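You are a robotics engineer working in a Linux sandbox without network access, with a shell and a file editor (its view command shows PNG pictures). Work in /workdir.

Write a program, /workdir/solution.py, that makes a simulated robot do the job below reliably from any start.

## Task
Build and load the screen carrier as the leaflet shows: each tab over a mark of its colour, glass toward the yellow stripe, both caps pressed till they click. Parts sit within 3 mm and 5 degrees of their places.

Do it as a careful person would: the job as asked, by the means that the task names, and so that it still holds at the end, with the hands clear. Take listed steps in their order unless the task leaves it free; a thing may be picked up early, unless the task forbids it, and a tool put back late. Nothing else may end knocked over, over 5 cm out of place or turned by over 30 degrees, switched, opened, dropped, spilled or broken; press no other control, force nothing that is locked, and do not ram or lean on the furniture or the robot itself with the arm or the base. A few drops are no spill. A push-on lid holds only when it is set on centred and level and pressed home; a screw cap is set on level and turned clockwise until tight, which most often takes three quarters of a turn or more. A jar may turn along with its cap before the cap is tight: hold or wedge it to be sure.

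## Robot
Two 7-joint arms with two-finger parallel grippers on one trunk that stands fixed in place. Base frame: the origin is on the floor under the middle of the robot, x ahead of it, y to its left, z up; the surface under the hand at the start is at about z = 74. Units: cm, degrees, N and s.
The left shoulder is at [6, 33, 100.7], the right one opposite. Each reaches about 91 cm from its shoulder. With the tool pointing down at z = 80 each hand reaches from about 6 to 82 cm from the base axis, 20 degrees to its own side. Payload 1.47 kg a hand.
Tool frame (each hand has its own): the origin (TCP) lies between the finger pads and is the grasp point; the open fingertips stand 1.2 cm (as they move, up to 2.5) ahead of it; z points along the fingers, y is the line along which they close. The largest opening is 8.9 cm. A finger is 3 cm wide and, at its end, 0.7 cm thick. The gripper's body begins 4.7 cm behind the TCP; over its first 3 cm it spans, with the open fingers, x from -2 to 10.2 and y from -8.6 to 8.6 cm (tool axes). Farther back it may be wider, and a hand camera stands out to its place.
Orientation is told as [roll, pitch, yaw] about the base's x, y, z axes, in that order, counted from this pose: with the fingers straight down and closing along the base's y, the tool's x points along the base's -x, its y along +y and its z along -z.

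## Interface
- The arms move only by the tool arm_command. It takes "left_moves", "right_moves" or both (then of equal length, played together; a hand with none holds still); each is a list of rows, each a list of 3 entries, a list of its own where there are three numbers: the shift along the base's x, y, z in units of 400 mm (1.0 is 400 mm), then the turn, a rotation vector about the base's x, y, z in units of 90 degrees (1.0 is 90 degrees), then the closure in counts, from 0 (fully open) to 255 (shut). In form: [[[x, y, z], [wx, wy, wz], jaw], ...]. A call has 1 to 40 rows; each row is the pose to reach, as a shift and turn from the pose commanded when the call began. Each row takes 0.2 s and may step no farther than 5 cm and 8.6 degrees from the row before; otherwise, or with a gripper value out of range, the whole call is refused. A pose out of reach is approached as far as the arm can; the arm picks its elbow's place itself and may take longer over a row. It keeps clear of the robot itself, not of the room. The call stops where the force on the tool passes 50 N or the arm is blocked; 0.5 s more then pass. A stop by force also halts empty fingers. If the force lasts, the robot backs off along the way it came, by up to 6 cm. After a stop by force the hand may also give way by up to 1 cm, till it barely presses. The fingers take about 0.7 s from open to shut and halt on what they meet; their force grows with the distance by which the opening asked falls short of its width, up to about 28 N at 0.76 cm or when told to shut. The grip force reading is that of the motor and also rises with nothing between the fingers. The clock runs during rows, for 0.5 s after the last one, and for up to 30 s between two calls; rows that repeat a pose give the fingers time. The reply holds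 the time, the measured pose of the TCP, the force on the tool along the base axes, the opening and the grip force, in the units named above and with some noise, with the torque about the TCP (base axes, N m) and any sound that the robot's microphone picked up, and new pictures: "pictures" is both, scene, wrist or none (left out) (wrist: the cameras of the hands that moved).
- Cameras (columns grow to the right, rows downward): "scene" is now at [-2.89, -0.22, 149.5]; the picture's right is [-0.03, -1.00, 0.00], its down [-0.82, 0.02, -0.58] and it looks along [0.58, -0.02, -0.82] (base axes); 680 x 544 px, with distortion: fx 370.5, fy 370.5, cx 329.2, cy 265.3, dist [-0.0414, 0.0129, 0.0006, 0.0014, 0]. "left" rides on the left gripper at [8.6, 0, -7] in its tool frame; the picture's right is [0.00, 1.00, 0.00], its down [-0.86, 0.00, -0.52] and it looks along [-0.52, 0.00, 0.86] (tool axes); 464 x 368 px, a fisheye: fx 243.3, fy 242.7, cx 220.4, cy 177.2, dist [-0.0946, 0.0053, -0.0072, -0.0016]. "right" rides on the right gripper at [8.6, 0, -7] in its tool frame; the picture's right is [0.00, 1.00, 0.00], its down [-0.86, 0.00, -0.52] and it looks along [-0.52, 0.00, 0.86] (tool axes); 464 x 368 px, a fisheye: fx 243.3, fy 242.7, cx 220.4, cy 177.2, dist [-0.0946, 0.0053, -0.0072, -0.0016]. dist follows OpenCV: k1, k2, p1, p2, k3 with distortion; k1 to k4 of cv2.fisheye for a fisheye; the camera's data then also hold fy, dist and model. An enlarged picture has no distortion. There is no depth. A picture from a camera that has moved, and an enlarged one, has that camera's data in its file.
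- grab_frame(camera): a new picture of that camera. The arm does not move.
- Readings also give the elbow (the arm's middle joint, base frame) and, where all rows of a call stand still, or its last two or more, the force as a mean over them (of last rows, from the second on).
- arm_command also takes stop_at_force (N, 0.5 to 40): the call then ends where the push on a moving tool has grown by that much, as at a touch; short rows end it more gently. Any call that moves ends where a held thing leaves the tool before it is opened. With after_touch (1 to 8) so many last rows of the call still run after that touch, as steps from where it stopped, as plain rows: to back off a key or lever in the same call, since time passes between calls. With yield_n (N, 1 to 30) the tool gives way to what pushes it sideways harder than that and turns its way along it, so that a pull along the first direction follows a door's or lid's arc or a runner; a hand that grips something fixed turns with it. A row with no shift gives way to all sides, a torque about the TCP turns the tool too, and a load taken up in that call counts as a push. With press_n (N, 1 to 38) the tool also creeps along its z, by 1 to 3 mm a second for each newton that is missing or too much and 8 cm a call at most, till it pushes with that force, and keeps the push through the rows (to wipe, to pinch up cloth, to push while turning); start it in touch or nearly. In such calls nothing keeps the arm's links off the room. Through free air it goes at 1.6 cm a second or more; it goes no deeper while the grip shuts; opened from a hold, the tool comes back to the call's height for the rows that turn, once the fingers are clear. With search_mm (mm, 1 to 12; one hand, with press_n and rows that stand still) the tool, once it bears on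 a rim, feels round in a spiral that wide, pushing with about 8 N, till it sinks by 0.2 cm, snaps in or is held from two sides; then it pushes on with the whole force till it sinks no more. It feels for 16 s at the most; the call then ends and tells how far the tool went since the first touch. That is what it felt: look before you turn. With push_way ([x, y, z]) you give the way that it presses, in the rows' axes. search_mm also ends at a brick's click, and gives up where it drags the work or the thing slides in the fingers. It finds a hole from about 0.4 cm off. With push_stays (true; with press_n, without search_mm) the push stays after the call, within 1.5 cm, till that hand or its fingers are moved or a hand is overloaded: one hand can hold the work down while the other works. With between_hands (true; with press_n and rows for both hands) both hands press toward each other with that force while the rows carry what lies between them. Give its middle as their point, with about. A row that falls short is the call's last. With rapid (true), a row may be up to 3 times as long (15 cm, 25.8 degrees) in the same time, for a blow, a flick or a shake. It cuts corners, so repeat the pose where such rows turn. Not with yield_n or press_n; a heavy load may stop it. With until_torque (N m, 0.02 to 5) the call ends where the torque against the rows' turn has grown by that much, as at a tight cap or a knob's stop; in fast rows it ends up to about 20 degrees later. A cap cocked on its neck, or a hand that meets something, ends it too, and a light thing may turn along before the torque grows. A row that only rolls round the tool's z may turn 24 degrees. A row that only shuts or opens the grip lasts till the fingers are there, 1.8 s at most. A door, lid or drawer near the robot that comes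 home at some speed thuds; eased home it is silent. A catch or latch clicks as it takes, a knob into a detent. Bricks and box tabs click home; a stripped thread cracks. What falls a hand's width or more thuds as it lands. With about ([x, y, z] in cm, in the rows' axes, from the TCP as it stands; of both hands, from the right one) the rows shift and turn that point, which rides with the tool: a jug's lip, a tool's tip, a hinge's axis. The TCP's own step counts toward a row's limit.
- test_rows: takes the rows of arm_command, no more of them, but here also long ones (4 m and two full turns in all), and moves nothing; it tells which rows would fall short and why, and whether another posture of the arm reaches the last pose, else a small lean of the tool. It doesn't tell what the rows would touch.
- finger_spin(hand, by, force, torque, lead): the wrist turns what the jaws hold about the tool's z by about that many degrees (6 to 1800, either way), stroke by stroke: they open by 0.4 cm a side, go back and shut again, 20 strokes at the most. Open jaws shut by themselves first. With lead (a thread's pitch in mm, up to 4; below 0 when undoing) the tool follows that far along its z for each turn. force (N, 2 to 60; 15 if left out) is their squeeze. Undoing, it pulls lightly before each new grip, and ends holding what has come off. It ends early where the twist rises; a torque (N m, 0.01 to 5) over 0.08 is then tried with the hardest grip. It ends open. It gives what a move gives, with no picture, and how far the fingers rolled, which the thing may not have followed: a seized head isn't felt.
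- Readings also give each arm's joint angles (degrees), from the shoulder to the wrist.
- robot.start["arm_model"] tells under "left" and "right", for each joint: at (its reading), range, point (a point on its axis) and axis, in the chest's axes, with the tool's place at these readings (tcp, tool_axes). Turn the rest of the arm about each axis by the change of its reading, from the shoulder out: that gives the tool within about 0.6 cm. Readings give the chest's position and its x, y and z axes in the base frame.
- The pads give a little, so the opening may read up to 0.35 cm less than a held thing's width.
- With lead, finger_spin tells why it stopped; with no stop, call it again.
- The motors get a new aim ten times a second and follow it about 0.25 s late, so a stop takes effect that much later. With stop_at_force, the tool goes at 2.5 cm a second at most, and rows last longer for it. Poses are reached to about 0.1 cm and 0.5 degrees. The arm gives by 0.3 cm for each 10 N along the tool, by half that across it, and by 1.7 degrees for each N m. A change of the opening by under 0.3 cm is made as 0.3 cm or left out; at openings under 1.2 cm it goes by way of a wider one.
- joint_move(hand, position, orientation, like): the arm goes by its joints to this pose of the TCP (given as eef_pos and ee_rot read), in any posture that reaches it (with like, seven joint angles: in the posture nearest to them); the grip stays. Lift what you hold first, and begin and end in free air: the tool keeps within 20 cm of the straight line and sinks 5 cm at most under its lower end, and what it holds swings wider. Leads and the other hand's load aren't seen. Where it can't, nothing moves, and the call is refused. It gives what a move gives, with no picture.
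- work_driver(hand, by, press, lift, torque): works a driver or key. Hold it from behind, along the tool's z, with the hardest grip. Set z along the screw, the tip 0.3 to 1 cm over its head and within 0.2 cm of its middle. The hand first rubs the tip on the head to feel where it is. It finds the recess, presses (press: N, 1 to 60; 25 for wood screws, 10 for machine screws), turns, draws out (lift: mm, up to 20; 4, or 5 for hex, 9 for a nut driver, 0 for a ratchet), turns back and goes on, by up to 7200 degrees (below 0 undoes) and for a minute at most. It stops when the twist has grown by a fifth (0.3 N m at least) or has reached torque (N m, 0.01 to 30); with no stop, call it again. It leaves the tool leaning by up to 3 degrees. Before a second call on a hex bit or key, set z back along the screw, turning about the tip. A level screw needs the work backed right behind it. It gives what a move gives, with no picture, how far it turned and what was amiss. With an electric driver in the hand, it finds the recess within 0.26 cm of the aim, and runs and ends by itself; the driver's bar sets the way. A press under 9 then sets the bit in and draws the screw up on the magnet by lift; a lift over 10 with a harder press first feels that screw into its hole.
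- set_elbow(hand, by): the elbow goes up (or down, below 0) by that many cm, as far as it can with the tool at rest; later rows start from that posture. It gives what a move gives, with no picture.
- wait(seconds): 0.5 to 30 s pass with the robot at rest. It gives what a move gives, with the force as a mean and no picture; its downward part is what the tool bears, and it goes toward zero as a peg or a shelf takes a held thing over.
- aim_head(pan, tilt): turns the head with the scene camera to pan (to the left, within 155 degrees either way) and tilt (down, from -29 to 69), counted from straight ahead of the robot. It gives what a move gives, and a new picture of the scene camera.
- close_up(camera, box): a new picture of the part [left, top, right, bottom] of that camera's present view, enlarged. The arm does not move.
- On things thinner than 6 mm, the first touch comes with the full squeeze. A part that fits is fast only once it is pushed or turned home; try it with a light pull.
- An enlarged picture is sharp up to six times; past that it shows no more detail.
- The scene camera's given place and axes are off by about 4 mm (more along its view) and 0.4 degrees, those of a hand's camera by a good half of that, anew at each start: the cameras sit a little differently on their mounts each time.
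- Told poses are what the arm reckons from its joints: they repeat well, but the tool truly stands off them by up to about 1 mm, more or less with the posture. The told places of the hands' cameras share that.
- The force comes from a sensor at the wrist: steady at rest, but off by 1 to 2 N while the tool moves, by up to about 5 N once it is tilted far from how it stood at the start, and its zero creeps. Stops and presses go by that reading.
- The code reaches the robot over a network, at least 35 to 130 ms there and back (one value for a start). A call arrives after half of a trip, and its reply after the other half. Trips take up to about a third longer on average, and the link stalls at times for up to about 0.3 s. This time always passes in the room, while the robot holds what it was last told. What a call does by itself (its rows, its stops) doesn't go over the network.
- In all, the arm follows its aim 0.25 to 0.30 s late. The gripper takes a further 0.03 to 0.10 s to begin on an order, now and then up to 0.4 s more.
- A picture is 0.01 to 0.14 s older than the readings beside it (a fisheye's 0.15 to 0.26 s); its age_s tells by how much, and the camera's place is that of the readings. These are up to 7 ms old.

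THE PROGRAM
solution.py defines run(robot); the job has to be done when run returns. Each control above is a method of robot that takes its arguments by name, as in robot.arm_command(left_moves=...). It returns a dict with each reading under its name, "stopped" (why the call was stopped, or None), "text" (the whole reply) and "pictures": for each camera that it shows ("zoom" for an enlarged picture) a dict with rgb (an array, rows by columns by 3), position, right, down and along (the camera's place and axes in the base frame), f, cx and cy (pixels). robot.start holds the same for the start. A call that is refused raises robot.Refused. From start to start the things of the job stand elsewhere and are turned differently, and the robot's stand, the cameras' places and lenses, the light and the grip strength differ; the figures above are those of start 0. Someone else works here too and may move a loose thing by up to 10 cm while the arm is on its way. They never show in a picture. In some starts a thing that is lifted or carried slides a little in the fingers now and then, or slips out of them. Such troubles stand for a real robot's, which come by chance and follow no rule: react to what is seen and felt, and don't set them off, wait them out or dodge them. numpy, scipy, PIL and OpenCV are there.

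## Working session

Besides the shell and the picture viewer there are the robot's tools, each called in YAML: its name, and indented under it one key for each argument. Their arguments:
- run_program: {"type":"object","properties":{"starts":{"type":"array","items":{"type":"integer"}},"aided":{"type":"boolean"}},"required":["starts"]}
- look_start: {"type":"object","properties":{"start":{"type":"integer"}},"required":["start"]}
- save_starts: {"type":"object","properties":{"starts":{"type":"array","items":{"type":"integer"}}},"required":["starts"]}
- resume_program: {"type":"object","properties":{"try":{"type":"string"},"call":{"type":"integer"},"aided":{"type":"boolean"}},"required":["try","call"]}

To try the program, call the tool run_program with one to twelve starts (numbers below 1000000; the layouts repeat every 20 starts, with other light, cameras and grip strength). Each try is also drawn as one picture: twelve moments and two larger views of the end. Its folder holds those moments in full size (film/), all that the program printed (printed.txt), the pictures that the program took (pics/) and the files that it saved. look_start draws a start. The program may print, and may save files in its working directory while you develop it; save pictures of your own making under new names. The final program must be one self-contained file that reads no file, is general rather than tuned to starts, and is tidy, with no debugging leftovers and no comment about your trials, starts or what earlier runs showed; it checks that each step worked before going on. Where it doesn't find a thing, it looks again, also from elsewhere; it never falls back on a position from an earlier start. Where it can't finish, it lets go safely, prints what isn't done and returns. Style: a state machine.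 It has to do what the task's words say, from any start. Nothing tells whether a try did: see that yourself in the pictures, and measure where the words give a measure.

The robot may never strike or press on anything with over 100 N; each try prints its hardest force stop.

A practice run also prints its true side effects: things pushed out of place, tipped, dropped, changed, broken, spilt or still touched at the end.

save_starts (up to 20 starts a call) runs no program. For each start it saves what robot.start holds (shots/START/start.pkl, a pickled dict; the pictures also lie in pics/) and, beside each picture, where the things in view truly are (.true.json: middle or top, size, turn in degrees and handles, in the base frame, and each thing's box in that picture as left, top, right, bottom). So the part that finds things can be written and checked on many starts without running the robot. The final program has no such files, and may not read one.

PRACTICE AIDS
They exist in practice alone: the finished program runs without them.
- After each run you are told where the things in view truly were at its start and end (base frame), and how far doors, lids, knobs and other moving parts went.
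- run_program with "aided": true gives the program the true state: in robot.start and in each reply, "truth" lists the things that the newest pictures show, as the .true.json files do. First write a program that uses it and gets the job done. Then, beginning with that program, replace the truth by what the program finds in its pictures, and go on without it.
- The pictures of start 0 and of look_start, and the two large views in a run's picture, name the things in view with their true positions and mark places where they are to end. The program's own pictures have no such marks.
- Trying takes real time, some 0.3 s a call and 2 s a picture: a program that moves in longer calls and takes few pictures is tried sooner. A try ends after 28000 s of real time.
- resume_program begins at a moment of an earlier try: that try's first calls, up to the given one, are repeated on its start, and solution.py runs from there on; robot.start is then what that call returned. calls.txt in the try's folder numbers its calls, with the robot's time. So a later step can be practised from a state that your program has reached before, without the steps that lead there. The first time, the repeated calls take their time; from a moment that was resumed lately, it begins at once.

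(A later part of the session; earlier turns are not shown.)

```bash
cd /workdir && ls && ls runs | tail -30 && wc -l src/*.py dev/tail.py && cat dev/brief.sh
```

```text
backup
build.sh
dev
pics
runs
shots
solution.py
src
start0
view
018_start3
018_start4
018_start7
019_start10
019_start4
019_start7
020_start0
020_start1
020_start11
020_start13
020_start15
020_start2
020_start5
020_start6
020_start8
020_start9
021_start0
021_start1
021_start13
021_start15
021_start17
021_start18
021_start19
021_start2
021_start5
021_start6
021_start8
021_start9
022_start5
022_start6
   133 src/a_geometry.py
   327 src/b_vision.py
   120 src/b_volume.py
   249 src/c_parts.py
   253 src/d_arm.py
   195 src/e_plan.py
   146 src/e_rescue.py
   199 src/f_bench.py
   160 src/f_fallen.py
   439 src/g_job.py
   169 dev/tail.py
  2390 total
#!/bin/bash
# brief.sh RUNDIR-prefix [from-regex] [to-regex]: compact log
f=$(ls -d /workdir/runs/$1* | head -1)/log.txt
awk -v a="${2:-.}" -v b="${3:-ZZZZ}" '$0~a{p=1} p&&$0~b{exit} p' $f | sed 's/ M \[[^]]*\]//; s/stop_at_force/saf/; s/(\(left\|right\) hand)//; s/force changed.*/STOP/; s/-0\.00/0/g; s/0\.00/0/g' | cut -c1-170
```

```bash
cd /workdir && cat src/g_job.py
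```

```text
# ---------------------------------------------------------------- the job

VIEW_HEIGHT = TABLE + 15.2
OVER_A_HEAP = TABLE + 20.0
NUDGES = [(0.0, 0.0), (0.0, 0.0), (0.2, 0.0), (-0.2, 0.0), (0.0, 0.2), (0.0, -0.2), (0.4, 0.0), (-0.4, 0.0)]


class Job:
    """The state machine. Each state is a method that returns the state to go on with."""

    def __init__(self, robot):
        self.link = Link(robot)
        self.arms = {hand: Arm(self.link, hand) for hand in SHOULDERS}
        self.bench = Bench()
        self.scene_correction = np.eye(4)
        self.arm = self.part = self.seat = self.plan = self.lean = self.way = None
        self.span = self.short = 0.0
        self.slide = self.drag = np.zeros(3)
        self.failures, self.tried = Counter(), []
        self.random = np.random.default_rng(0)

    def run(self):
        state = self.find_base
        while state:
            try:
                state = state()
            except Dropped:
                state = self.recover
            except (Trouble, self.link.robot.Refused) as trouble:
                state = self.give_up(trouble)

    def again(self, state, reason, limit=4):
        """Goes back to a state, unless the same thing has gone wrong too often in this step."""
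        self.failures[reason] += 1
        if self.failures[reason] > limit:
            raise Trouble(reason)
        return state

    def use(self, hand, clear=CLEAR_HEIGHT):
        self.arms[other(hand)].park(clear)
        self.arm = self.arms[hand]

    @property
    def load(self):
        return self.arm and self.arm.load

    def check_hold(self):
        if self.arm.opening < self.span - 0.2 - 0.04 * self.span:
            raise Dropped

    # ------------------------------------------------------------ looking over the table

    def head_view(self, points, pieces=1):
        """A picture from the head, enlarged to these points."""
        view = Picture(self.link.call("aim_head", pan=0.0, tilt=48.0)["pictures"]["scene"])
        pixels = view.project(points)
        (left, top), (right, bottom) = np.clip([pixels.min(0), pixels.max(0)], 0, view.rgb.shape[1::-1])
        cuts = np.linspace(left + 4, right - 4, pieces + 1)
        boxes = [[int(start - 4), int(top), int(end + 4), int(bottom)] for start, end in zip(cuts, cuts[1:])]
        picture = stitched([self.link.call("close_up", camera="scene", box=each)["pictures"]["zoom"] for each in boxes])
        picture.pose = picture.pose @ self.scene_correction
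        return picture

    def overview(self, clear=CLEAR_HEIGHT):
        """The whole table, with both arms out of the way."""
        for arm in self.arms.values():
            arm.park(clear)
        return self.head_view([(30, 62, TABLE), (30, -62, TABLE), (105, 0, TABLE + 6)], 3)

    def views(self):
        """Pictures of the table: from the head, then from each hand at several places."""
        yield self.overview()
        if not self.load:
            for hand, shoulder in SHOULDERS.items():
                self.use(hand)
                for x, y in ((70, 0.9), (62, 1.5), (45, 1.2), (45, 0.3), (66, 0.2)):
                    place = np.array([x, y * shoulder[1], TABLE + 24])
                    tool = frame(*place, bearing(place - shoulder) + 180, 20.0) @ DOWN
                    self.arm.travel(within_reach(hand, tool), opening=FULL_OPENING)
                    yield self.arm.look()

    def look_round(self, place, first):
        """Pictures of a place on the table from four sides."""
        place = np.array([*place[:2], TABLE + 3.0])
        self.use(min(SHOULDERS, key=lambda hand: norm(SHOULDERS[hand] - place)), OVER_A_HEAP)
        arm, pictures = self.arm, []
        for side in range(first, 360, 90):
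            eye = place + 15.0 * direction(bearing(place - SHOULDERS[arm.hand]) + side) + (0.0, 0.0, 26.0)
            arm.travel(plan_view(arm.hand, eye, place, arm.pose, self.bench.obstacles()), FULL_OPENING, OVER_A_HEAP)
            pictures.append(arm.look())
        return pictures

    def find_base(self):
        for picture in self.views():
            if self.bench.find_base(picture, frame(*TABLE_MIDDLE), (30, 45), range(0, 360, 3)):
                return self.calibrate if not self.bench.built and not self.load else self.align
        raise Trouble("the base is not to be seen")

    def calibrate(self):
        """Each hand sees the base from three sides, which tells how the cameras sit on their mounts."""
        bench = self.bench
        for hand, shoulder in SHOULDERS.items():
            self.use(hand)
            sights = []
            for roll in (90, 180, 270):
                tool = frame(*bench.base[:2, 3], VIEW_HEIGHT, bearing(bench.base[:3, 3] - shoulder) + roll)
                self.arm.travel(within_reach(hand, tool @ frame(x=3.0) @ DOWN, 63.0), opening=FULL_OPENING)
                sights.append(look_for(self.arm.look(), BASE.patches, BASE.edges, bench.base, 3.0, range(-4, 5),
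                                       (0.5, 0.5, 0.3, 2.0, 0.5, 0.5)))
            solution = all(sights) and hand_eye([sight.matches[0] for sight in sights], levelled(sights[-1].pose, TABLE))
            if not solution:
                return self.again(self.find_base, "the hands do not see the base where it should be")
            bench.base, correction = solution
            self.arm.camera_correction = self.arm.camera_correction @ correction
        return self.arrange

    def arrange(self):
        """Lines the head's camera up with the hands, and decides whether the base must come nearer."""
        bench, picture = self.bench, self.overview()
        seen = look_for(picture, BASE.patches, BASE.edges, bench.base, 3.5, range(-3, 4), FROM_AFAR, 0.3)
        if not seen:
            return self.again(self.find_base, "the head does not see the base where it should be")
        correction = inverse(picture.pose) @ bench.base @ inverse(seen.pose) @ picture.pose
        self.scene_correction, picture.pose = self.scene_correction @ correction, picture.pose @ correction
        bench.take_stock(picture)
        self.drag = plan_drag(bench.holder, bench.screens()) if bench.screens() else np.zeros(3)
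        parts = [Part(part.kind, shifted(part.pose, self.drag * part.kind.is_screen)) for part in bench.loose]
        self.slide = plan_slide(picture, bench.base, parts, bench.todo)
        return self.slide_base if self.slide.any() else self.choose

    def slide_base(self):
        """Hooks the base's far edge with both fingers and draws it nearer."""
        bench = self.bench
        hand, hooks = plan_hook(bench.base, self.slide, bench.obstacles()[1:])
        self.use(hand)
        arm, goal = self.arm, shifted(bench.base, self.slide)
        arm.travel(within_reach(hand, raised(hooks[0], 3.0)), opening=HOOK_OPENING)
        if not arm.feel(hooks[0], force=5.0):
            slack = -1.3 * unit(self.slide)
            arm.feel(*(pose for hook in hooks[1:] for pose in (hook, shifted(hook, slack))), force=20.0)
        arm.move(shifted(arm.pose, (0.8, 0.0, 0.3)), within_reach(hand, shifted(arm.pose, (0.8, 0.0, 3.0))))
        arm.travel(self.view_from(frame(*goal[:3, 3], heading(arm.aim @ DOWN)) @ DOWN), opening=FULL_OPENING)
        if not bench.find_base(arm.look(), goal, 12.0, range(-20, 21, 2)):
            return self.again(self.find_base, "the base is lost from sight")
        if distance(bench.base, goal) > 2.0:
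            return self.again(self.arrange, "the base does not come nearer")
        return self.choose

    def survey(self):
        """Looks for the parts that the next step needs."""
        kind = self.bench.todo[0].kind
        for picture in self.views():
            self.bench.take_stock(picture)
            if self.bench.missing(kind) <= 0:
                return self.choose
        self.bench.vacant.clear()
        return self.again(self.survey, f"a {kind.name} is not to be seen", 1)

    # ------------------------------------------------------------ taking a part

    def choose(self):
        """Picks the part, the hand and the grip for the leaflet's next step."""
        bench = self.bench
        if not bench.todo:
            return self.finish
        self.seat, kind = bench.todo[0], bench.todo[0].kind
        if self.drag.any():
            self.part, self.plan = plan_drag_grip(bench.screens())
        elif bench.missing(kind) > 0:
            return self.survey
        else:
            parts = [part for part in bench.loose if part.kind is kind]
            seats = [Part(kind, bench.base @ step.pose) for step in bench.todo if step.kind is kind]
            obstacles = bench.obstacles() if kind in (BAR, CAP) else ()
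            self.part, _, self.plan = plan_kind(parts, seats, obstacles, bench.standing_screens())[0]
        if self.plan.cost >= IMPOSSIBLE:
            raise Trouble(f"a {kind.name} is out of reach")
        self.use(self.plan.hand)
        return self.find_screen if self.part.kind.is_screen else self.find_part

    def view_from(self, tool):
        return within_reach(self.arm.hand, raised(tool, max(0.0, VIEW_HEIGHT - tool[2, 3])))

    def beside(self, tool):
        """A screen is seen from beside its plane, where its tab shows its face."""
        aside = tool[:3, 1] * np.sign(tool[:3, 1] @ (SHOULDERS[self.arm.hand] - tool[:3, 3]))
        return shifted(tool, 6 * aside - 3 * tool[:3, 0])

    def find_part(self):
        self.arm.travel(self.view_from(self.part.pose @ self.plan.grip), opening=FULL_OPENING)
        self.lean, before, reason = np.zeros(3), self.part.pose, f"the {self.part.kind.name} is not where it was seen"
        if not self.bench.follow_part(self.arm.look(), self.part):
            self.bench.forget(self.part)
            return self.again(self.survey, reason, 6)
        return self.grasp if mismatch(self.part.kind, before, self.part.pose) < 1.8 else self.again(self.choose, reason, 6)

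    def find_screen(self):
        view = self.view_from(self.beside(self.part.pose @ self.plan.grip))
        self.arm.travel(view, opening=self.part.kind.openings[0])
        self.lean = self.bench.follow_screen(self.arm.look(), self.part)
        if self.lean is not None:
            return self.grasp
        self.bench.find_holder(self.overview())
        return self.again(self.choose, f"the {self.part.kind.name} is not where it was seen")

    def grasp(self):
        arm, kind = self.arm, self.part.kind
        tool = self.part.pose @ self.plan.grip
        above = within_reach(arm.hand, raised(shifted(tool, self.lean), self.plan.depth + 1.0))
        arm.grip(kind.openings[0])
        arm.travel(above)
        arm.settle(above)
        blocked = arm.feel(shifted(tool, self.lean), force=6.0)
        if not blocked:
            arm.grip(0.0, by=-self.lean)
        if blocked or not arm.pinches(kind.size[1]):
            arm.grip(kind.openings[0])
            arm.move(above)
            return self.again(self.choose, f"the fingers miss the {kind.name}")
        if self.drag.any():
            return self.drag_holder
        x, _, z, _, pitch, _ = unframe(inverse(arm.pose) @ tool)
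        arm.load, self.span = Part(kind, frame(x, 0.0, z, pitch=pitch) @ inverse(self.plan.seat_grip)), kind.size[1]
        arm.move(within_reach(arm.hand, raised(arm.aim, 2.0)), pace=0.7, rest=0)
        return self.align

    def drag_holder(self):
        """Draws the holder nearer by its nearest screen, so that the farthest comes within reach."""
        arm, start = self.arm, self.arm.pose
        arm.feel(shifted(arm.aim, self.drag), force=14.0, pace=0.4)
        moved = (arm.pose - start)[:3, 3] * (1, 1, 0)
        arm.grip(self.part.kind.openings[0], by=(arm.pose - arm.aim)[:3, 3])
        arm.move(raised(arm.aim, 5.0), pace=1.0, rest=0)
        self.bench.place_holder(shifted(self.bench.holder, moved))
        self.drag = np.zeros(3)
        return self.choose

    # ------------------------------------------------------------ setting it in

    def align(self):
        """Holds the part over its seat, and sees both in one picture."""
        arm, bench, kind = self.arm, self.bench, self.seat.kind
        height = kind.entry + HOVER + {CAP: 2.0, RAIL: 5.0 * bench.panels_lean}.get(kind, 0.0)
        view = raised(bench.base @ self.seat.pose @ inverse(arm.load.pose), height)
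        if kind is BAR:
            view = shifted(view, 3.5 * view[:3, 1])
        arm.travel(within_reach(arm.hand, view))
        self.check_hold()
        picture = arm.look()
        before, arm.load.pose = arm.load.pose, see_load(picture, kind, arm.pose, arm.load.pose)
        if mismatch(kind, before, arm.load.pose) > 1.0:
            return self.again(self.inspect, f"the {kind.name} slides in the fingers")
        picture = picture.behind(boxes_of([arm.load], arm.pose))
        if not bench.follow_base(picture, bench.base):
            return self.again(self.find_base, "the carrier is not where it was seen")
        self.way = bench.way_in(picture, self.seat)
        return self.insert

    def insert(self):
        arm, kind, target = self.arm, self.seat.kind, self.way[-1]
        reason = f"the {kind.name} does not go in"
        nudge = target[:3, :2] @ NUDGES[self.failures[reason]]
        above, *way, home = [shifted(pose, nudge) @ inverse(arm.load.pose) for pose in self.way]
        self.link.sounds.clear()
        arm.move(above, pace=1.5)
        arm.settle(above)
        arm.feel(*way, raised(home, -0.3), force=10.0)
        self.short = (arm.pose - home)[2, 3]
        if kind is CAP and self.short < 2.0:
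            return self.press
        if self.short < 0.2 + 0.3 * kind.entry:
            return self.release
        arm.move(raised(arm.aim, (above - arm.aim)[2, 3]), pace=1.0)
        doubtful = self.failures[reason] % 3 == 1 and kind is not CAP
        return self.again(self.inspect if doubtful else self.align, reason, len(NUDGES) - 1)

    def press(self):
        """Feels the cap onto its pin if it has landed on the rim, and pushes it down till it clicks."""
        arm = self.arm
        if self.short > 0.4:
            arm.move(arm.aim, press_n=10.0, search_mm=4.0, push_way=[0.0, 0.0, -1.0])
        for _ in range(8):
            if "snap" in self.link.sounds or arm.force[2] > 42.0 or arm.move(raised(arm.aim, -0.5), pace=0.25, rest=0):
                break
        arm.move(raised(arm.aim, (arm.pose - arm.aim)[2, 3]), pace=0.5, rest=0)
        if "snap" in self.link.sounds:
            return self.release
        arm.move(raised(arm.aim, 2.0), pace=1.0)
        return self.again(self.align, "the cap does not click")

    def release(self):
        arm, kind, u = self.arm, self.seat.kind, self.seat.pose[0, 3]
        beside_rail = kind.is_screen and abs(u) > SLOTS[-2] + 1.0
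        away = -0.2 * np.sign(u) * beside_rail * self.bench.base[:3, 0]
        arm.load = None
        arm.grip(kind.openings[1], by=(arm.pose - arm.aim)[:3, 3] + away)
        arm.move(within_reach(arm.hand, raised(arm.aim, kind.depth + 1.0)), pace=1.0, rest=0)
        return self.check

    def check(self):
        """Sees from above that the part sits in its place."""
        arm, bench, kind = self.arm, self.bench, self.seat.kind
        view = raised(arm.aim, 3.0)
        arm.travel(self.view_from(self.beside(view) if kind.is_screen or kind is RAIL else view))
        arm.grip(FULL_OPENING)
        self.part.pose = bench.base @ self.seat.pose
        return self.tick_off if bench.sits(arm.look(), self.seat) else self.recover

    def tick_off(self):
        self.bench.fill(self.seat, self.part)
        self.failures, self.tried = Counter(), []
        return self.choose

    # ------------------------------------------------------------ getting a part back

    def recover(self):
        """Looks from all sides for a part that has left the fingers or does not sit as it should."""
        bench, part, kind = self.bench, self.part, self.part.kind
        expected = [part.pose, bench.base @ self.seat.pose]
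        if self.load:
            expected.insert(0, self.arm.pose @ self.load.pose)
            self.arm.load = None
        pictures, place, things = [], expected[0], bench.surroundings(part)
        for attempt in range(4):
            pictures = pictures[-4:] + self.look_round(place[:3, 3], 45 - 45 * (attempt % 2))
            sight = locate(pictures, kind, [place, *expected], things, self.random)
            if sight and sight.support > SURE and merit_of(sight) > 1.5:
                part.pose = laid_flat(kind, sight.pose)
                if bench.is_seated(part.pose, self.seat):
                    return self.tick_off
                return self.again(self.salvage, f"the {kind.name} cannot be taken up again", 6)
            if attempt:
                sight = locate([self.overview(OVER_A_HEAP)], kind, expected, things, self.random, 60.0)
                place = sight.pose if sight else place
        raise Trouble(f"the {kind.name} is lost from sight")

    def salvage(self):
        """Takes the part up as it lies, and draws it clear."""
        part, kind, obstacles = self.part, self.part.kind, boxes_of(self.bench.surroundings(self.part))
        hand, grip = plan_salvage(self.bench.goal(self.seat), part.pose, obstacles, self.tried)
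        if grip.costs >= IMPOSSIBLE:
            raise Trouble(f"the {kind.name} lies out of reach")
        clear = max(CLEAR_HEIGHT, corners_of(boxes_of([part]))[:, 2].max() + 2.0)
        self.use(hand, clear)
        arm, tool, self.span = self.arm, part.pose @ grip.tools, grip.spans
        self.tried.append(tool)
        arm.travel(tool @ frame(z=-5.0), grip.openings, clear)
        if self.take(arm, tool, grip):
            arm.load = Part(kind, pinched(kind, inverse(arm.pose) @ part.pose, self.span))
            for way in ways_out(arm.load, arm.pose, self.span, obstacles)[:4]:
                if not arm.feel(shifted(arm.aim, 7.0 * way), force=9.0):
                    return self.inspect
                arm.move(shifted(arm.aim, -0.5 * way))
            part.pose, arm.load = arm.pose @ arm.load.pose, None
        arm.grip(grip.openings)
        arm.feel(arm.aim @ frame(z=-5.0), force=9.0)
        return self.recover

    @staticmethod
    def take(arm, tool, grip):
        """Feels its way in along the fingers and shuts them. Tells whether they hold the part."""
        arm.settle(arm.aim)
        growth = fingertip(grip.spans) - fingertip(grip.openings)
        touched = arm.feel(tool @ frame(z=1.5 * growth), force=3.5, pace=0.4)
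        short = (tool - arm.pose)[:3, 3] @ tool[:3, 2]
        if short > 0.7:
            return False
        arm.grip(0.0, by=-tool[:3, 2] * growth * (0.7 if touched else 1.0))
        return arm.pinches(grip.spans, 0.9)

    def inspect(self):
        """Shows the part to the head from both sides, to see how it sits between the fingers."""
        arm, kind, views = self.arm, self.part.kind, []
        tools = [frame(50.0, 0.3 * SHOULDERS[arm.hand][1], MEETING_HEIGHT, yaw) @ DOWN for yaw in (-90, 90)]
        for tool in sorted(tools, key=lambda tool: abs(posture(arm.hand, tool)[2] - arm.roll)):
            arm.travel(arm.lifted(tool, CLEAR_HEIGHT))
            self.check_hold()
            room = [(pose, low - 3.0, high + 3.0) for pose, low, high in boxes_of([arm.load], arm.pose)]
            picture = self.head_view(corners_of(room))
            views.append(see_in_hand(picture, arm.load, arm.pose, self.span, self.bench.surroundings(self.part)))
        flips = list(zip(*views))
        sights = max(flips, key=lambda flip: sum(map(merit_of, flip)) + (flip is flips[0]))
        seen = [sight.pose for sight in sights if sight.support > 0.4] or [arm.load.pose]
        held = pinched(kind, halfway(seen[0], seen[-1]), self.span)
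        holds = np.array([held @ frame(yaw=turn) for turn in kind.turns])
        costs = self.bench.goal(self.seat).directly(arm.hand, inverse(holds))
        arm.load.pose = holds[costs.argmin()]
        return self.align if costs.min() < HANDOVER + 2.0 else self.hand_over

    def hand_over(self):
        """The other hand takes the part by a better grip."""
        giver, taker, kind = self.arm, self.arms[other(self.arm.hand)], self.part.kind
        grip, pose = plan_handover(self.bench.goal(self.seat), giver.hand, giver.load, self.span)
        if grip.costs >= IMPOSSIBLE:
            raise Trouble(f"the {kind.name} cannot be turned the right way")
        giver.travel(pose @ inverse(giver.load.pose))
        tool = giver.pose @ giver.load.pose @ grip.tools
        taker.travel(tool @ frame(z=-12.0), grip.openings)
        self.check_hold()
        if self.take(taker, tool, grip):
            taker.load = Part(kind, pinched(kind, inverse(taker.pose) @ giver.pose @ giver.load.pose, grip.spans))
            giver.load, self.arm, free, opening, self.span = None, taker, giver, self.span + 2.0, grip.spans
        else:
            free, opening = taker, grip.openings
        free.grip(opening)
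        free.move(free.aim @ frame(z=-12.0), pace=1.5)
        free.park()
        return self.again(self.inspect, f"the hands cannot pass the {kind.name} on", 5)

    # ------------------------------------------------------------ the end

    def set_down(self, tools):
        """Lays the load on a free spot of the table, with the tool in one of these attitudes."""
        arm = self.arm
        tool = plan_set_down(arm.hand, arm.load, tools, self.bench.surroundings(self.part)[1:])
        arm.travel(raised(tool, 2.0))
        arm.feel(raised(tool, -1.5), force=3.0)
        self.part.pose, arm.load = arm.pose @ arm.load.pose, None
        arm.grip(self.span + 2.0)
        arm.move(raised(arm.aim, 6.0), pace=1.0)

    def give_up(self, trouble):
        """Lets go safely and tells what is left to do."""
        print(f"Stopped because {trouble}. Not done:", ", ".join(step.kind.name for step in self.bench.todo))
        with suppress(Trouble, Dropped, self.link.robot.Refused):
            if self.load:
                self.set_down([frame(yaw=yaw) @ DOWN for yaw in range(0, 360, 45)])
        for arm in self.arms.values():
            with suppress(Trouble, Dropped, self.link.robot.Refused):
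                arm.park(OVER_A_HEAP)

    def finish(self):
        for arm in self.arms.values():
            arm.park()
        print("The carrier is built and loaded.")


def run(robot):
    Job(robot).run()
```

```bash
cd /workdir && cat src/a_geometry.py src/b_volume.py src/c_parts.py
```

```text
"""Builds and loads the screen carrier: panels, rails, screens, keeper bar, caps.

Lengths are in cm and angles in degrees. A pose is a 4 x 4 matrix in the robot's base frame.
A part's own frame has x along the part, y across it and its origin in the middle of its top.
The carrier's frame lies on the table under the base's middle, with x away from the stripe.
"""
import copy
import itertools
import re
from collections import Counter
from contextlib import suppress
from dataclasses import dataclass, field, replace
from functools import cache, cached_property

import cv2
import numpy as np
from scipy import ndimage
from scipy.optimize import linear_sum_assignment
from scipy.spatial.transform import Rotation

TABLE = 74.0
DOWN = np.diag([-1.0, 1.0, -1.0, 1.0])


class Trouble(Exception):
    """A step did not work, and the job cannot go on from here."""


class Dropped(Exception):
    """The part has left the fingers."""


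# ---------------------------------------------------------------- poses

def frame(x=0.0, y=0.0, z=0.0, yaw=0.0, pitch=0.0, roll=0.0):
    pose = np.eye(4)
    pose[:3, :3] = Rotation.from_euler("xyz", [roll, pitch, yaw], degrees=True).as_matrix()
    pose[:3, 3] = x, y, z
    return pose


def unframe(pose):
    """The six numbers from which frame() makes this pose."""
    roll, pitch, yaw = Rotation.from_matrix(pose[:3, :3]).as_euler("xyz", degrees=True)
    return np.array([*pose[:3, 3], yaw, pitch, roll])


def stacked(turns, places):
    """Many poses at once."""
    poses = np.tile(np.eye(4), (len(turns), 1, 1))
    poses[:, :3, :3], poses[:, :3, 3] = turns, places
    return poses


def inverse(pose):
    return np.linalg.inv(pose)


def carry(pose, points):
    """The points, moved by the pose; by each pose, if there are several."""
    return turned(pose, points) + (pose[:3, 3] if pose.ndim == 2 else pose[..., None, :3, 3])


def turned(pose, vectors):
    return np.asarray(vectors, float) @ np.swapaxes(pose[..., :3, :3], -1, -2).copy()


def shifted(pose, by):
    return frame(*by) @ pose


def distance(one, other):
    """Between two poses, seen from above."""
    return np.linalg.norm((one - other)[:2, 3])


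def raised(pose, height):
    return shifted(pose, (0.0, 0.0, height))


def levelled(pose, height):
    return frame(*pose[:2, 3], height, heading(pose))


def heading(pose):
    return np.degrees(np.arctan2(pose[1, 0], pose[0, 0]))


def halfway(one, other):
    turn = Rotation.from_matrix([one[:3, :3], other[:3, :3]]).mean().as_matrix()
    return stacked([turn], (one + other)[:3, 3] / 2)[0]


def glide(start, end, pace, rounds=0):
    """Even steps of a tool from one pose to the other, with so many more full turns on the way.

    It turns about the vertical where it points down at both ends, else about its own axis.
    """
    axis = np.array([0.0, 0.0, -1.0]) if max(start[2, 2], end[2, 2]) < -0.7 else start[:3, 2]
    turn, shift = Rotation.from_matrix(end[:3, :3] @ start[:3, :3].T), (end - start)[:3, 3]
    swing = unit(np.cross(axis, turn.apply(axis))) * np.arccos(np.clip(axis @ turn.apply(axis), -1, 1))
    twist = (Rotation.from_rotvec(-swing) * turn).as_rotvec() + 2 * np.pi * rounds * axis
    count = int(np.ceil(max(0.5, norm(shift) / pace, np.degrees(np.hypot(norm(swing), norm(twist))) / 8.0)))
    shares = np.arange(1, count + 1)[:, None] / count
    turns = (Rotation.from_rotvec(shares * swing) * Rotation.from_rotvec(shares * twist)).as_matrix()
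    return list(stacked(turns @ start[:3, :3], start[:3, 3] + shares * shift))


def dot(one, other):
    return np.einsum("...i,...i", one, other)


def norm(vector):
    return np.sqrt(dot(vector, vector))


def unit(vector):
    vector = np.asarray(vector, float)
    return vector / np.maximum(norm(vector), 1e-9)[..., None]


def wrap(angle):
    return (angle + 180.0) % 360.0 - 180.0


def direction(angle):
    return np.array([np.cos(np.radians(angle)), np.sin(np.radians(angle)), 0.0])


def bearing(vector):
    return np.degrees(np.arctan2(vector[1], vector[0]))


# ---------------------------------------------------------------- bodies that may lie any way round

TINTS = [*HUES, "black", "plain", "grey", "white"]
LOOKALIKES = {"black": ["plain"], "plain": ["black", "grey", "white"],
              "grey": ["plain", "white", "black"], "white": ["plain", "grey"]}


def block(tint, xs, ys, zs):
    """A coloured box, from its extents along the three axes."""
    return tint, *np.array([xs, ys, zs], float).T


def buried(points, blocks):
    return np.any([np.all((points > low) & (points < high), axis=-1) for _, low, high in blocks], axis=0)


def faces(blocks):
    """The colour, centre, normal and two half sides of each face that is more than a line."""
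    for (tint, low, high), axis, side in itertools.product(blocks, range(3), (-1, 1)):
        out, first, second = np.roll(np.diag(high - low) / 2, -axis, axis=0)
        if min(first.sum(), second.sum()) > 0.06:
            yield tint, (low + high) / 2 + side * out, side * unit(out), first, side * second


def skin_of(blocks, spacing=0.35):
    """Samples of a body's surface. Each row holds a point, its normal, its area and its colour."""
    rows = []
    for tint, centre, normal, *sides in faces(blocks):
        counts = np.ceil(2 * np.linalg.norm(sides, axis=1) / spacing)
        shares = list(itertools.product(*((2 * np.arange(count) + 1) / count - 1 for count in counts)))
        points, area = centre + np.array(shares) @ sides, 4 * np.linalg.norm(np.cross(*sides)) / len(shares)
        rows += [[*point, *normal, area, TINTS.index(tint)] for point in points[~buried(points + 0.005 * normal, blocks)]]
    return np.array(rows)


def contour_of(blocks):
    """The edges of a body's faces, for fitting from any side."""
    rows = []
    for tint, centre, normal, *sides in faces(blocks):
        edges = outline(centre + np.array([(-1, -1), (1, -1), (1, 1), (-1, 1)]) @ sides, tint, normal=normal)
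        points, out = edges[:, :3], 0.005 * edges[:, 6:9]
        alike = [each for each in blocks if each[0] == tint]
        beneath, beyond = points + out - 0.05 * normal, points + out - 0.005 * normal
        edges[:, 15] = ~buried(beneath, blocks)
        rows.append(edges[~buried(points - out + 0.005 * normal, blocks) & ~buried(beyond, alike)])
    return np.vstack(rows)


def corners_of(boxes):
    return np.vstack([carry(pose, list(itertools.product(*zip(low, high)))) for pose, low, high in boxes])


def overlap(boxes, obstacles, margin=0.0):
    """How deep the boxes get into the obstacles and the margin round them, in all.

    Each is a pose with two corners. The boxes may have many poses each, and there is a sum for each of them.
    """
    total = np.zeros(boxes[0][0].shape[:-2])
    for (poses, low, high), (pose, other_low, other_high) in itertools.product(boxes, obstacles):
        local, half, other_half = inverse(pose) @ poses, (high - low) / 2, (other_high - other_low) / 2
        offset = carry(local, [low + half]).reshape(*total.shape, 3) - other_low - other_half
        near = np.all(np.abs(offset) < other_half + np.abs(local[..., :3, :3]) @ half + margin, axis=-1)
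        if near.any():
            turns = local[near][:, :3, :3]
            own = np.swapaxes(turns, 1, 2)
            crossed = [unit(np.cross(own, axis) + 1e-6) for axis in np.eye(3)]
            axes = np.concatenate([own, np.broadcast_to(np.eye(3), own.shape), *crossed], axis=1)
            gaps = np.abs(dot(axes, offset[near][:, None])) - np.abs(axes @ turns) @ half - np.abs(axes) @ other_half
            total[near] += np.maximum(0.0, margin - gaps.max(axis=1))
    return total


class Clues:
    """What a picture shows beyond the known blocks: for each colour, from -1 (not here) to 1 (here, and new)."""

    def __init__(self, picture, known):
        self.picture, self.eye = picture, picture.pose[:3, 3]
        size = picture.rgb.shape[1::-1]
        step = picture.focal[0] / 100
        rays = picture.rays(np.stack(np.meshgrid(*(np.arange(step / 2, side, step) for side in size)), -1))
        depths = np.array([pierce(self.eye, rays, pose, low, high) for pose, _, low, high in known])
        shown = np.array([tint for _, tint, _, _ in known])[depths.argmin(axis=0)]
        seen = picture.sees(self.eye + 20.0 * rays)

        def full(layer):
            return cv2.resize(np.float32(layer), size, interpolation=cv2.INTER_NEAREST)

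        self.depth = full(ndimage.minimum_filter(np.where(seen, depths.min(axis=0), 0.0), 2))
        self.gains = np.array([
            picture.tint(tint) * (2 - full(ndimage.maximum_filter(np.isin(shown, [tint, "any", *LOOKALIKES.get(tint, [])]), 5))) - 1
            for tint in TINTS])
        logs = cv2.GaussianBlur(np.log(picture.rgb + 25), (0, 0), 0.8)
        slopes = np.gradient(logs, axis=1) + 1j * np.gradient(logs, axis=0)
        grain = np.sum(slopes ** 2, axis=2) / (np.sum(np.abs(slopes) ** 2, axis=2) + 0.003)
        self.grain = ndimage.gaussian_filter(grain, 1.2)    # each edge's normal, with its angle doubled

    def find(self, points):
        """The points' pixels, their rows and columns, and whether they are in open view."""
        pixels = self.picture.project(points)
        cells = tuple(np.clip(pixels[..., 1 - k] + 0.5, 0, self.depth.shape[k] - 1).astype(int) for k in (0, 1))
        return pixels, cells, norm(points - self.eye) < self.depth[cells] + 0.8

    def gain(self, points, tints):
        _, cells, in_view = self.find(points)
        return self.gains[(tints, *cells)] * in_view

    def colours(self, poses, skin, strictness):
        """For each pose, the area of the skin that the picture bears out, less that which it denies."""
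        facing = np.maximum(0.0, dot(unit(carry(inverse(poses), [self.eye]) - skin[:, :3]), skin[:, 3:6]))
        gains = self.gain(carry(poses, skin[:, :3]), skin[:, 7].astype(int))
        return (np.maximum(-strictness, gains) * facing) @ skin[:, 6]

    def lines(self, poses, edges):
        """For each pose, the share of the edges that run along edges of the picture."""
        pixels, cells, in_view = self.find(carry(poses, edges[:, :3]))
        along = unit(self.picture.project(carry(poses, edges[:, :3] + 0.1 * edges[:, 3:6])) - pixels) @ (1, -1j)
        usable = clean(edges, carry(inverse(poses), [self.eye])) & in_view
        return np.mean(-(self.grain[cells] * along ** 2).real * usable, axis=1)


# ---------------------------------------------------------------- the things

SLOTS = np.linspace(-7.2, 7.2, 7)
SLOT_COLOURS = ["green"] * 3 + ["purple"] * 2 + ["red"] * 2
TAB_PLACES = {"green": 5.6, "purple": 3.0, "red": -5.0}
TAB_HEIGHTS = {"green": 1.3, "purple": 1.5, "red": 1.7}
HOLDER_SLOTS = np.linspace(-8.7, 8.7, 7)
PIN_SPACING = 9.4
GROOVE = 8.6
LEAFLET_LEAN = frame(pitch=35.0)
BASE_SIZE = np.array([22.8, 21.0, 1.6])


def box(x, y, low, high, length, width):
    return np.array([x - length / 2, y - width / 2, low]), np.array([x + length / 2, y + width / 2, high])


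def grips(offsets, tilts):
    return list(itertools.product(offsets, (0, 180), tilts))


@dataclass(eq=False)
class Kind:
    """The looks of a kind of part and the ways to handle it."""
    name: str
    size: tuple             # length, width and height of its body
    rest: float             # height of its top over the table, where it waits
    patches: list           # for searching by colour
    edges: np.ndarray       # for fitting, seen from above
    blocks: list            # its shape in colours, the most telling last, for finding it however it lies
    extras: list = field(default_factory=list)      # boxes of what stands out from the body
    depth: float = 0.0      # how far the fingers reach down past its top
    openings: tuple = ()    # of the fingers, to take it and to let it go
    entry: float = 0.0      # how far it slides into its seat
    grips: list = field(default_factory=list)       # offset along it, yaw and tilt of the hand
    turns: tuple = (0,)     # about its upright axis, that leave it the same
    least: float = 0.6      # score from which a search takes it for found

    @property
    def is_screen(self):
        return self in SCREENS.values()

    @property
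    def tab(self):
        """Where along a screen its tab stands."""
        return TAB_PLACES[self.name.split()[0]]

    @property
    def headings(self):
        """Those that a search has to try."""
        return [0] if self is CAP else range(0, 360 // len(self.turns), 2)

    @property
    def boxes(self):
        length, width, height = self.size
        return [box(0, 0, -height, 0, length, width)] * (height > 0) + self.extras

    @cached_property
    def skin(self):
        return skin_of(self.blocks)

    @cached_property
    def contour(self):
        return contour_of(self.blocks)


def base_kind():
    length, width, height = BASE_SIZE
    marks = [(colour, u, TAB_PLACES[colour]) for u, colour in zip(SLOTS, SLOT_COLOURS)]
    patches = [patch(colour, 1.0, u + np.array([-0.4, 0.4]), v + np.array([-1.1, 1.1]), height)
               for colour, u, v in marks]
    patches.append(patch("yellow", 2.0, -10.77, np.linspace(-7, 7, 6), height))
    edges = [outline(rectangle(u, v, height, 1.6, 3.2), colour, wall=False) for colour, u, v in marks]
    edges.append(edge((-10.28, -7.2, height), (-10.28, 7.2, height), "yellow", wall=False))
    edges.append(outline(rectangle(0, 0, height, length, width), "black", spacing=0.7))
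    blocks = [("black", *box(0, 0, 0, height, length, width)), ("yellow", *box(-10.77, 0, 1, height + 0.01, 1.0, 14.4)),
              *((colour, *box(u, v, 1, height + 0.01, 1.6, 3.2)) for colour, u, v in marks)]
    return Kind("base", (length, width, 0.0), 0.0, patches, np.vstack(edges), blocks,
                [box(0, 0, 0, height, length, width)])


def panel_kind():
    mouths = [(-10.1, -8.7), *((u - 0.455, u + 0.455) for u in SLOTS), (8.7, 10.1)]
    edges = [edge((-10.6, -0.55, 0), (10.6, -0.55, 0), "blue"),
             edge((10.6, -0.5, 0), (10.6, 0.25, 0), "blue", spacing=0.15),
             edge((-10.6, 0.25, 0), (-10.6, -0.5, 0), "blue", spacing=0.15)]
    for low, high in mouths:
        edges += [edge((low, -0.08, 0), (low, 0.28, 0), "blue", wall=False),
                  edge((high, 0.28, 0), (high, -0.08, 0), "blue", wall=False)]
    for (_, low), (high, _) in zip(mouths, mouths[1:]):
        edges.append(edge((high, 0.55, -0.45), (low, 0.55, -0.45), "blue"))
    ribs = np.linspace(-8.4, 8.4, 8)
    patches = [patch("blue", 2.0, np.linspace(-10.3, 10.3, 12), -0.3, (0.0, -2.0, -4.5)),
               patch("blue", 1.0, ribs, 0.3, 0.0),
               patch("blue", -1.0, (-11.3, 11.3), -0.2, 0.0),
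               patch("blue", -1.0, ribs, (-1.1, 1.1), 0.0)]
    cuts = np.sort([-10.6, -9.85, -8.95, *(SLOTS - 0.2), *(SLOTS + 0.2), 8.95, 9.85, 10.6])
    blocks = [block("blue", (-10.6, 10.6), (-0.55, -0.05), (-6.6, 0)),
              *(block("blue", rib, (-0.05, 0.55), (-5.5, -0.2)) for rib in cuts.reshape(-1, 2))]
    return Kind("side panel", (21.2, 1.1, 6.6), 7.1, patches, np.vstack(edges), blocks, depth=3.2,
                openings=(2.3, 2.1), entry=1.1, grips=grips((0.0, -2.5, 2.5), (0, 10, 20, 30)))


def rail_kind():
    edges = [outline(rectangle(0, 0, 0, 20.0, 0.81), "orange"),
             edge((10, -0.3, 0), (10, 0.3, 0), "orange", spacing=0.1),
             edge((-10, 0.3, 0), (-10, -0.3, 0), "orange", spacing=0.1)]
    along = np.linspace(-9.6, 9.6, 10)
    patches = [patch("orange", 2.0, along, 0.0, (0.0, -1.0, -2.0)),
               patch("orange", -1.0, (-10.6, 10.6), 0.0, 0.0),
               patch("orange", -1.0, along, (-0.9, 0.9), 0.0)]
    blocks = [block("plain", (-0.3, 0.3), (-0.3, 0.3), (0, 2.1)), block("orange", (-10, 10), (-0.4, 0.4), (-2.05, 0)),
              *(block("orange", foot, (-0.4, 0.4), (-3.5, -2.05)) for foot in ((-10, -8.92), (-8.28, 8.28), (8.92, 10)))]
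    return Kind("cross rail", (20.0, 0.8, 3.5), 4.0, patches, np.vstack(edges), blocks,
                [box(0, 0, 0, 2.1, 0.9, 0.9)], depth=2.2, openings=(2.2, 1.7), entry=1.4,
                grips=grips((1.0, 3.5, 5.5), (0, 10, 20, 30)), turns=(0, 180), least=0.55)


def screen_kind(colour):
    place, top = TAB_PLACES[colour], TAB_HEIGHTS[colour]
    corners = np.array([(place - 1.1, 0.19, 0.1), (place - 1.1, 0.19, top),
                        (place + 1.1, 0.19, top), (place + 1.1, 0.19, 0.1)])
    edges = [edge(*ends[::side], colour, wall=False, spacing=0.2, normal=(0, -side, 0))
             for ends in zip(corners[1:], corners) for side in (-1, 1)]
    patches = [patch(colour, 2.0, place + np.array([-0.7, 0.0, 0.7]), 0.2, (0.3, top - 0.4)),
               patch(colour, -1.0, place + np.array([-1.6, 1.6]), 0.2, (0.3, top - 0.4))]
    blocks = [block("black", (-8.2, 8.2), (-0.15, 0.15), (-7.4, 0)),
              block("plain", (-8.05, 8.05), (-0.16, -0.15), (-7.25, -0.15)),
              block("orange", (-7.25, 3.75), (-0.17, -0.16), (-2.85, -1.55)),
              block(colour, (place - 1.1, place + 1.1), (0.15, 0.19), (-1.25, top))]
    return Kind(f"{colour} screen", (16.4, 0.3, 7.4), 8.0, patches, np.vstack(edges), blocks,
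                [box(place, 0.19, 0, top, 2.2, 0.1)], depth=1.7, openings=(1.5, 0.95), entry=5.5,
                grips=grips((0.0, -0.3, 0.3, -2.0, 2.0), (0, 10, 20)))


def bar_kind():
    edges = [outline(rectangle(0, 0, 0, 22.0, 2.4), "any"),
             edge((11, -1, 0), (11, 1, 0), "any", spacing=0.2),
             edge((-11, 1, 0), (-11, -1, 0), "any", spacing=0.2)]
    edges += [outline(circle(x, 0, 0, 0.515)[::-1], "any", wall=False) for x in (-PIN_SPACING, PIN_SPACING)]
    along = np.linspace(-10.5, 10.5, 8)
    patches = [patch("grey", 3.0, along, (-0.7, 0.7), 0.0),
               patch("table", 1.0, along, (-2.4, 2.4), -0.5),
               patch("grey", -1.0, along, (-2.0, 2.0), -0.5),
               patch("grey", -0.7, (-11.8, 11.8), (-0.5, 0.5), -0.5)]
    blocks = [block("grey", (-11, 11), (-1.2, 1.2), (-1, 0))]
    return Kind("keeper bar", (22.0, 2.4, 1.0), 1.0, patches, np.vstack(edges), blocks, depth=0.88,
                openings=(4.0, 3.1), entry=2.1, grips=grips((-3.0,), (0, 10, 20, 30)), turns=(0, 180), least=0.75)


def cap_kind():
    def ring(tint, weight, radius, z):
        return tint, weight / 8, np.array(circle(0, 0, z, radius, 8))

    patches = [ring("white", 2.0, 0.6, 0.0), ring("white", -1.0, 1.6, 0.0), ring("table", 1.0, 2.4, -0.8)]
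    return Kind("cap", (2.2, 2.2, 1.7), 1.7, patches, outline(circle(0, 0, -0.12, 1.085, 16), "white", wall=False),
                [block("white", (-0.98, 0.98), (-0.98, 0.98), (-1.7, 0))], depth=1.55, openings=(4.0, 3.2), entry=1.1, grips=grips((0.0,), (0, 15, 30, 40)), turns=range(0, 360, 15), least=0.88)


def holder_kind():
    """The screens' holder, with x along the screens. Its patches are those of a full one."""
    along = np.linspace(-7.5, 7.5, 5)
    patches = [patch("dark", 3.0, along, HOLDER_SLOTS, 7.8),
               patch("table", -1.0, (-8.6, 8.6), np.linspace(-10.3, 10.3, 5), 2.2),
               patch("table", -1.0, along, (-10.3, 10.3), 2.2),
               patch("dark", -1.0, (-9.4, 9.4), HOLDER_SLOTS, 7.8),
               patch("dark", -1.0, along, (-10.2, 10.2), 7.8),
               patch("table", 1.0, (-10.0, 10.0), np.linspace(-10, 10, 5), 0.0),
               patch("table", 1.0, along, (-11.8, 11.8), 0.0)]
    for colour, place in TAB_PLACES.items():
        tabs = [side * place + x for side in (-1, 1) for x in (-0.8, 0.8)]
        patches += [patch(colour, 5.0, tabs, HOLDER_SLOTS, 8.8),
                    patch(colour, -5.0, tabs, HOLDER_SLOTS + 1.45, 8.8)]
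    return Kind("screen holder", (18.0, 21.5, 0.0), 0.0, patches,
                outline(rectangle(0, 0, 2.2, 18.0, 21.5), "any", spacing=0.7),
                [("white", *box(0, 0, 0, 2.2, 18.0, 21.5))], [box(0, 0, 0, 2.2, 18.0, 21.5)])


def leaflet_kind():
    """The leaflet's board, told by the two large drawings at its foot. It leans back."""
    paper = (-18.0, -14.2, -5.8, -2.0, 2.0, 5.0, 15.5, 18.0)
    patches = [patch("dark", 2.0, 0.0, (-12.5, -11.0, -9.0, -7.5, 9.0, 10.5), (2.2, 4.0, 6.0)),
               patch("dark", -2.0, 0.0, paper, (2.2, 4.0, 6.0)),
               patch("table", -2.0, 0.0, paper, (0.6, 4.0, 6.0)),
               patch("table", 1.0, 0.0, paper, -1.5)]
    patches = [(tint, weight, carry(LEAFLET_LEAN, points).round(2)) for tint, weight, points in patches]
    return Kind("leaflet", (0.0, 42.0, 0.0), 0.0, patches, np.zeros((0, 16)),
                [("any", *box(6.5, 0, 0, 33.0, 10.0, 42.0))], [box(5.0, 0, 0, 33.0, 10.0, 42.0)])


def obstacle_kind(name, *blocks):
    """A thing that is only known as an obstacle; its first block encloses it."""
    return Kind(name, (0.0, 0.0, 0.0), 0.0, [], np.zeros((0, 16)), list(blocks), [blocks[0][1:]])


BASE, HOLDER, LEAFLET = base_kind(), holder_kind(), leaflet_kind()
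RACK = obstacle_kind("rack", block("grey", (-11.3, 11.3), (-7.5, 7.5), (0.0, 1.5)))
GROUND = obstacle_kind("table", block("plain", (-200, 200), (-200, 200), (TABLE - 50, TABLE)),
                       block("table", (38, 100), (-59, 59), (TABLE - 50, TABLE + 0.01)))
PANEL, RAIL, BAR, CAP = panel_kind(), rail_kind(), bar_kind(), cap_kind()
SCREENS = {colour: screen_kind(colour) for colour in TAB_PLACES}


@dataclass(eq=False)
class Part:
    """A part and its pose: in the robot's frame while it is loose, else in that of what bears it."""
    kind: Kind
    pose: np.ndarray


def boxes_of(parts, pose=np.eye(4)):
    return [(pose @ part.pose, *each) for part in parts for each in part.kind.boxes]


def blocks_of(parts):
    return [(part.pose, *each) for part in parts for each in part.kind.blocks]


def edges_of(parts):
    return np.vstack([moved_edges(part.kind.edges, part.pose) for part in parts])


def patches_of(parts):
    return [(tint, weight, carry(part.pose, points).round(2))
            for part in parts for tint, weight, points in part.kind.patches]


def screens_in_holder(picture, holder):
    """Reads each slot's colour and which way its screen faces from the tabs."""
    screens = []
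    for slot, turn, kind in itertools.product(HOLDER_SLOTS, (0, 180), SCREENS.values()):
        pose = frame(0.0, slot, kind.rest, turn)
        tint, _, points = kind.patches[0]
        share = lookup(picture.tint(tint), picture.project(carry(holder @ pose, points))[None]).mean()
        screens.append((share, Part(kind, pose)))
    best = [max(screens[k:k + 6], key=lambda pair: pair[0]) for k in range(0, len(screens), 6)]
    return [part for share, part in best if share > 0.25]


def leaflet_steps():
    """The parts in the leaflet's order, each with its pose in the finished carrier."""
    return ([Part(PANEL, frame(0, 8.35, 7.13, 180)), Part(PANEL, frame(0, -8.35, 7.13))]
            + [Part(RAIL, frame(u, 0, 9.3, 90)) for u in (PIN_SPACING, -PIN_SPACING)]
            + [Part(SCREENS[colour], frame(u, 0, 9.0, 90))
               for u, colour in zip(SLOTS[::-1], SLOT_COLOURS[::-1])]
            + [Part(BAR, frame(0, 0, 10.3))]
            + [Part(CAP, frame(u, 0, 12.0)) for u in (PIN_SPACING, -PIN_SPACING)])
```

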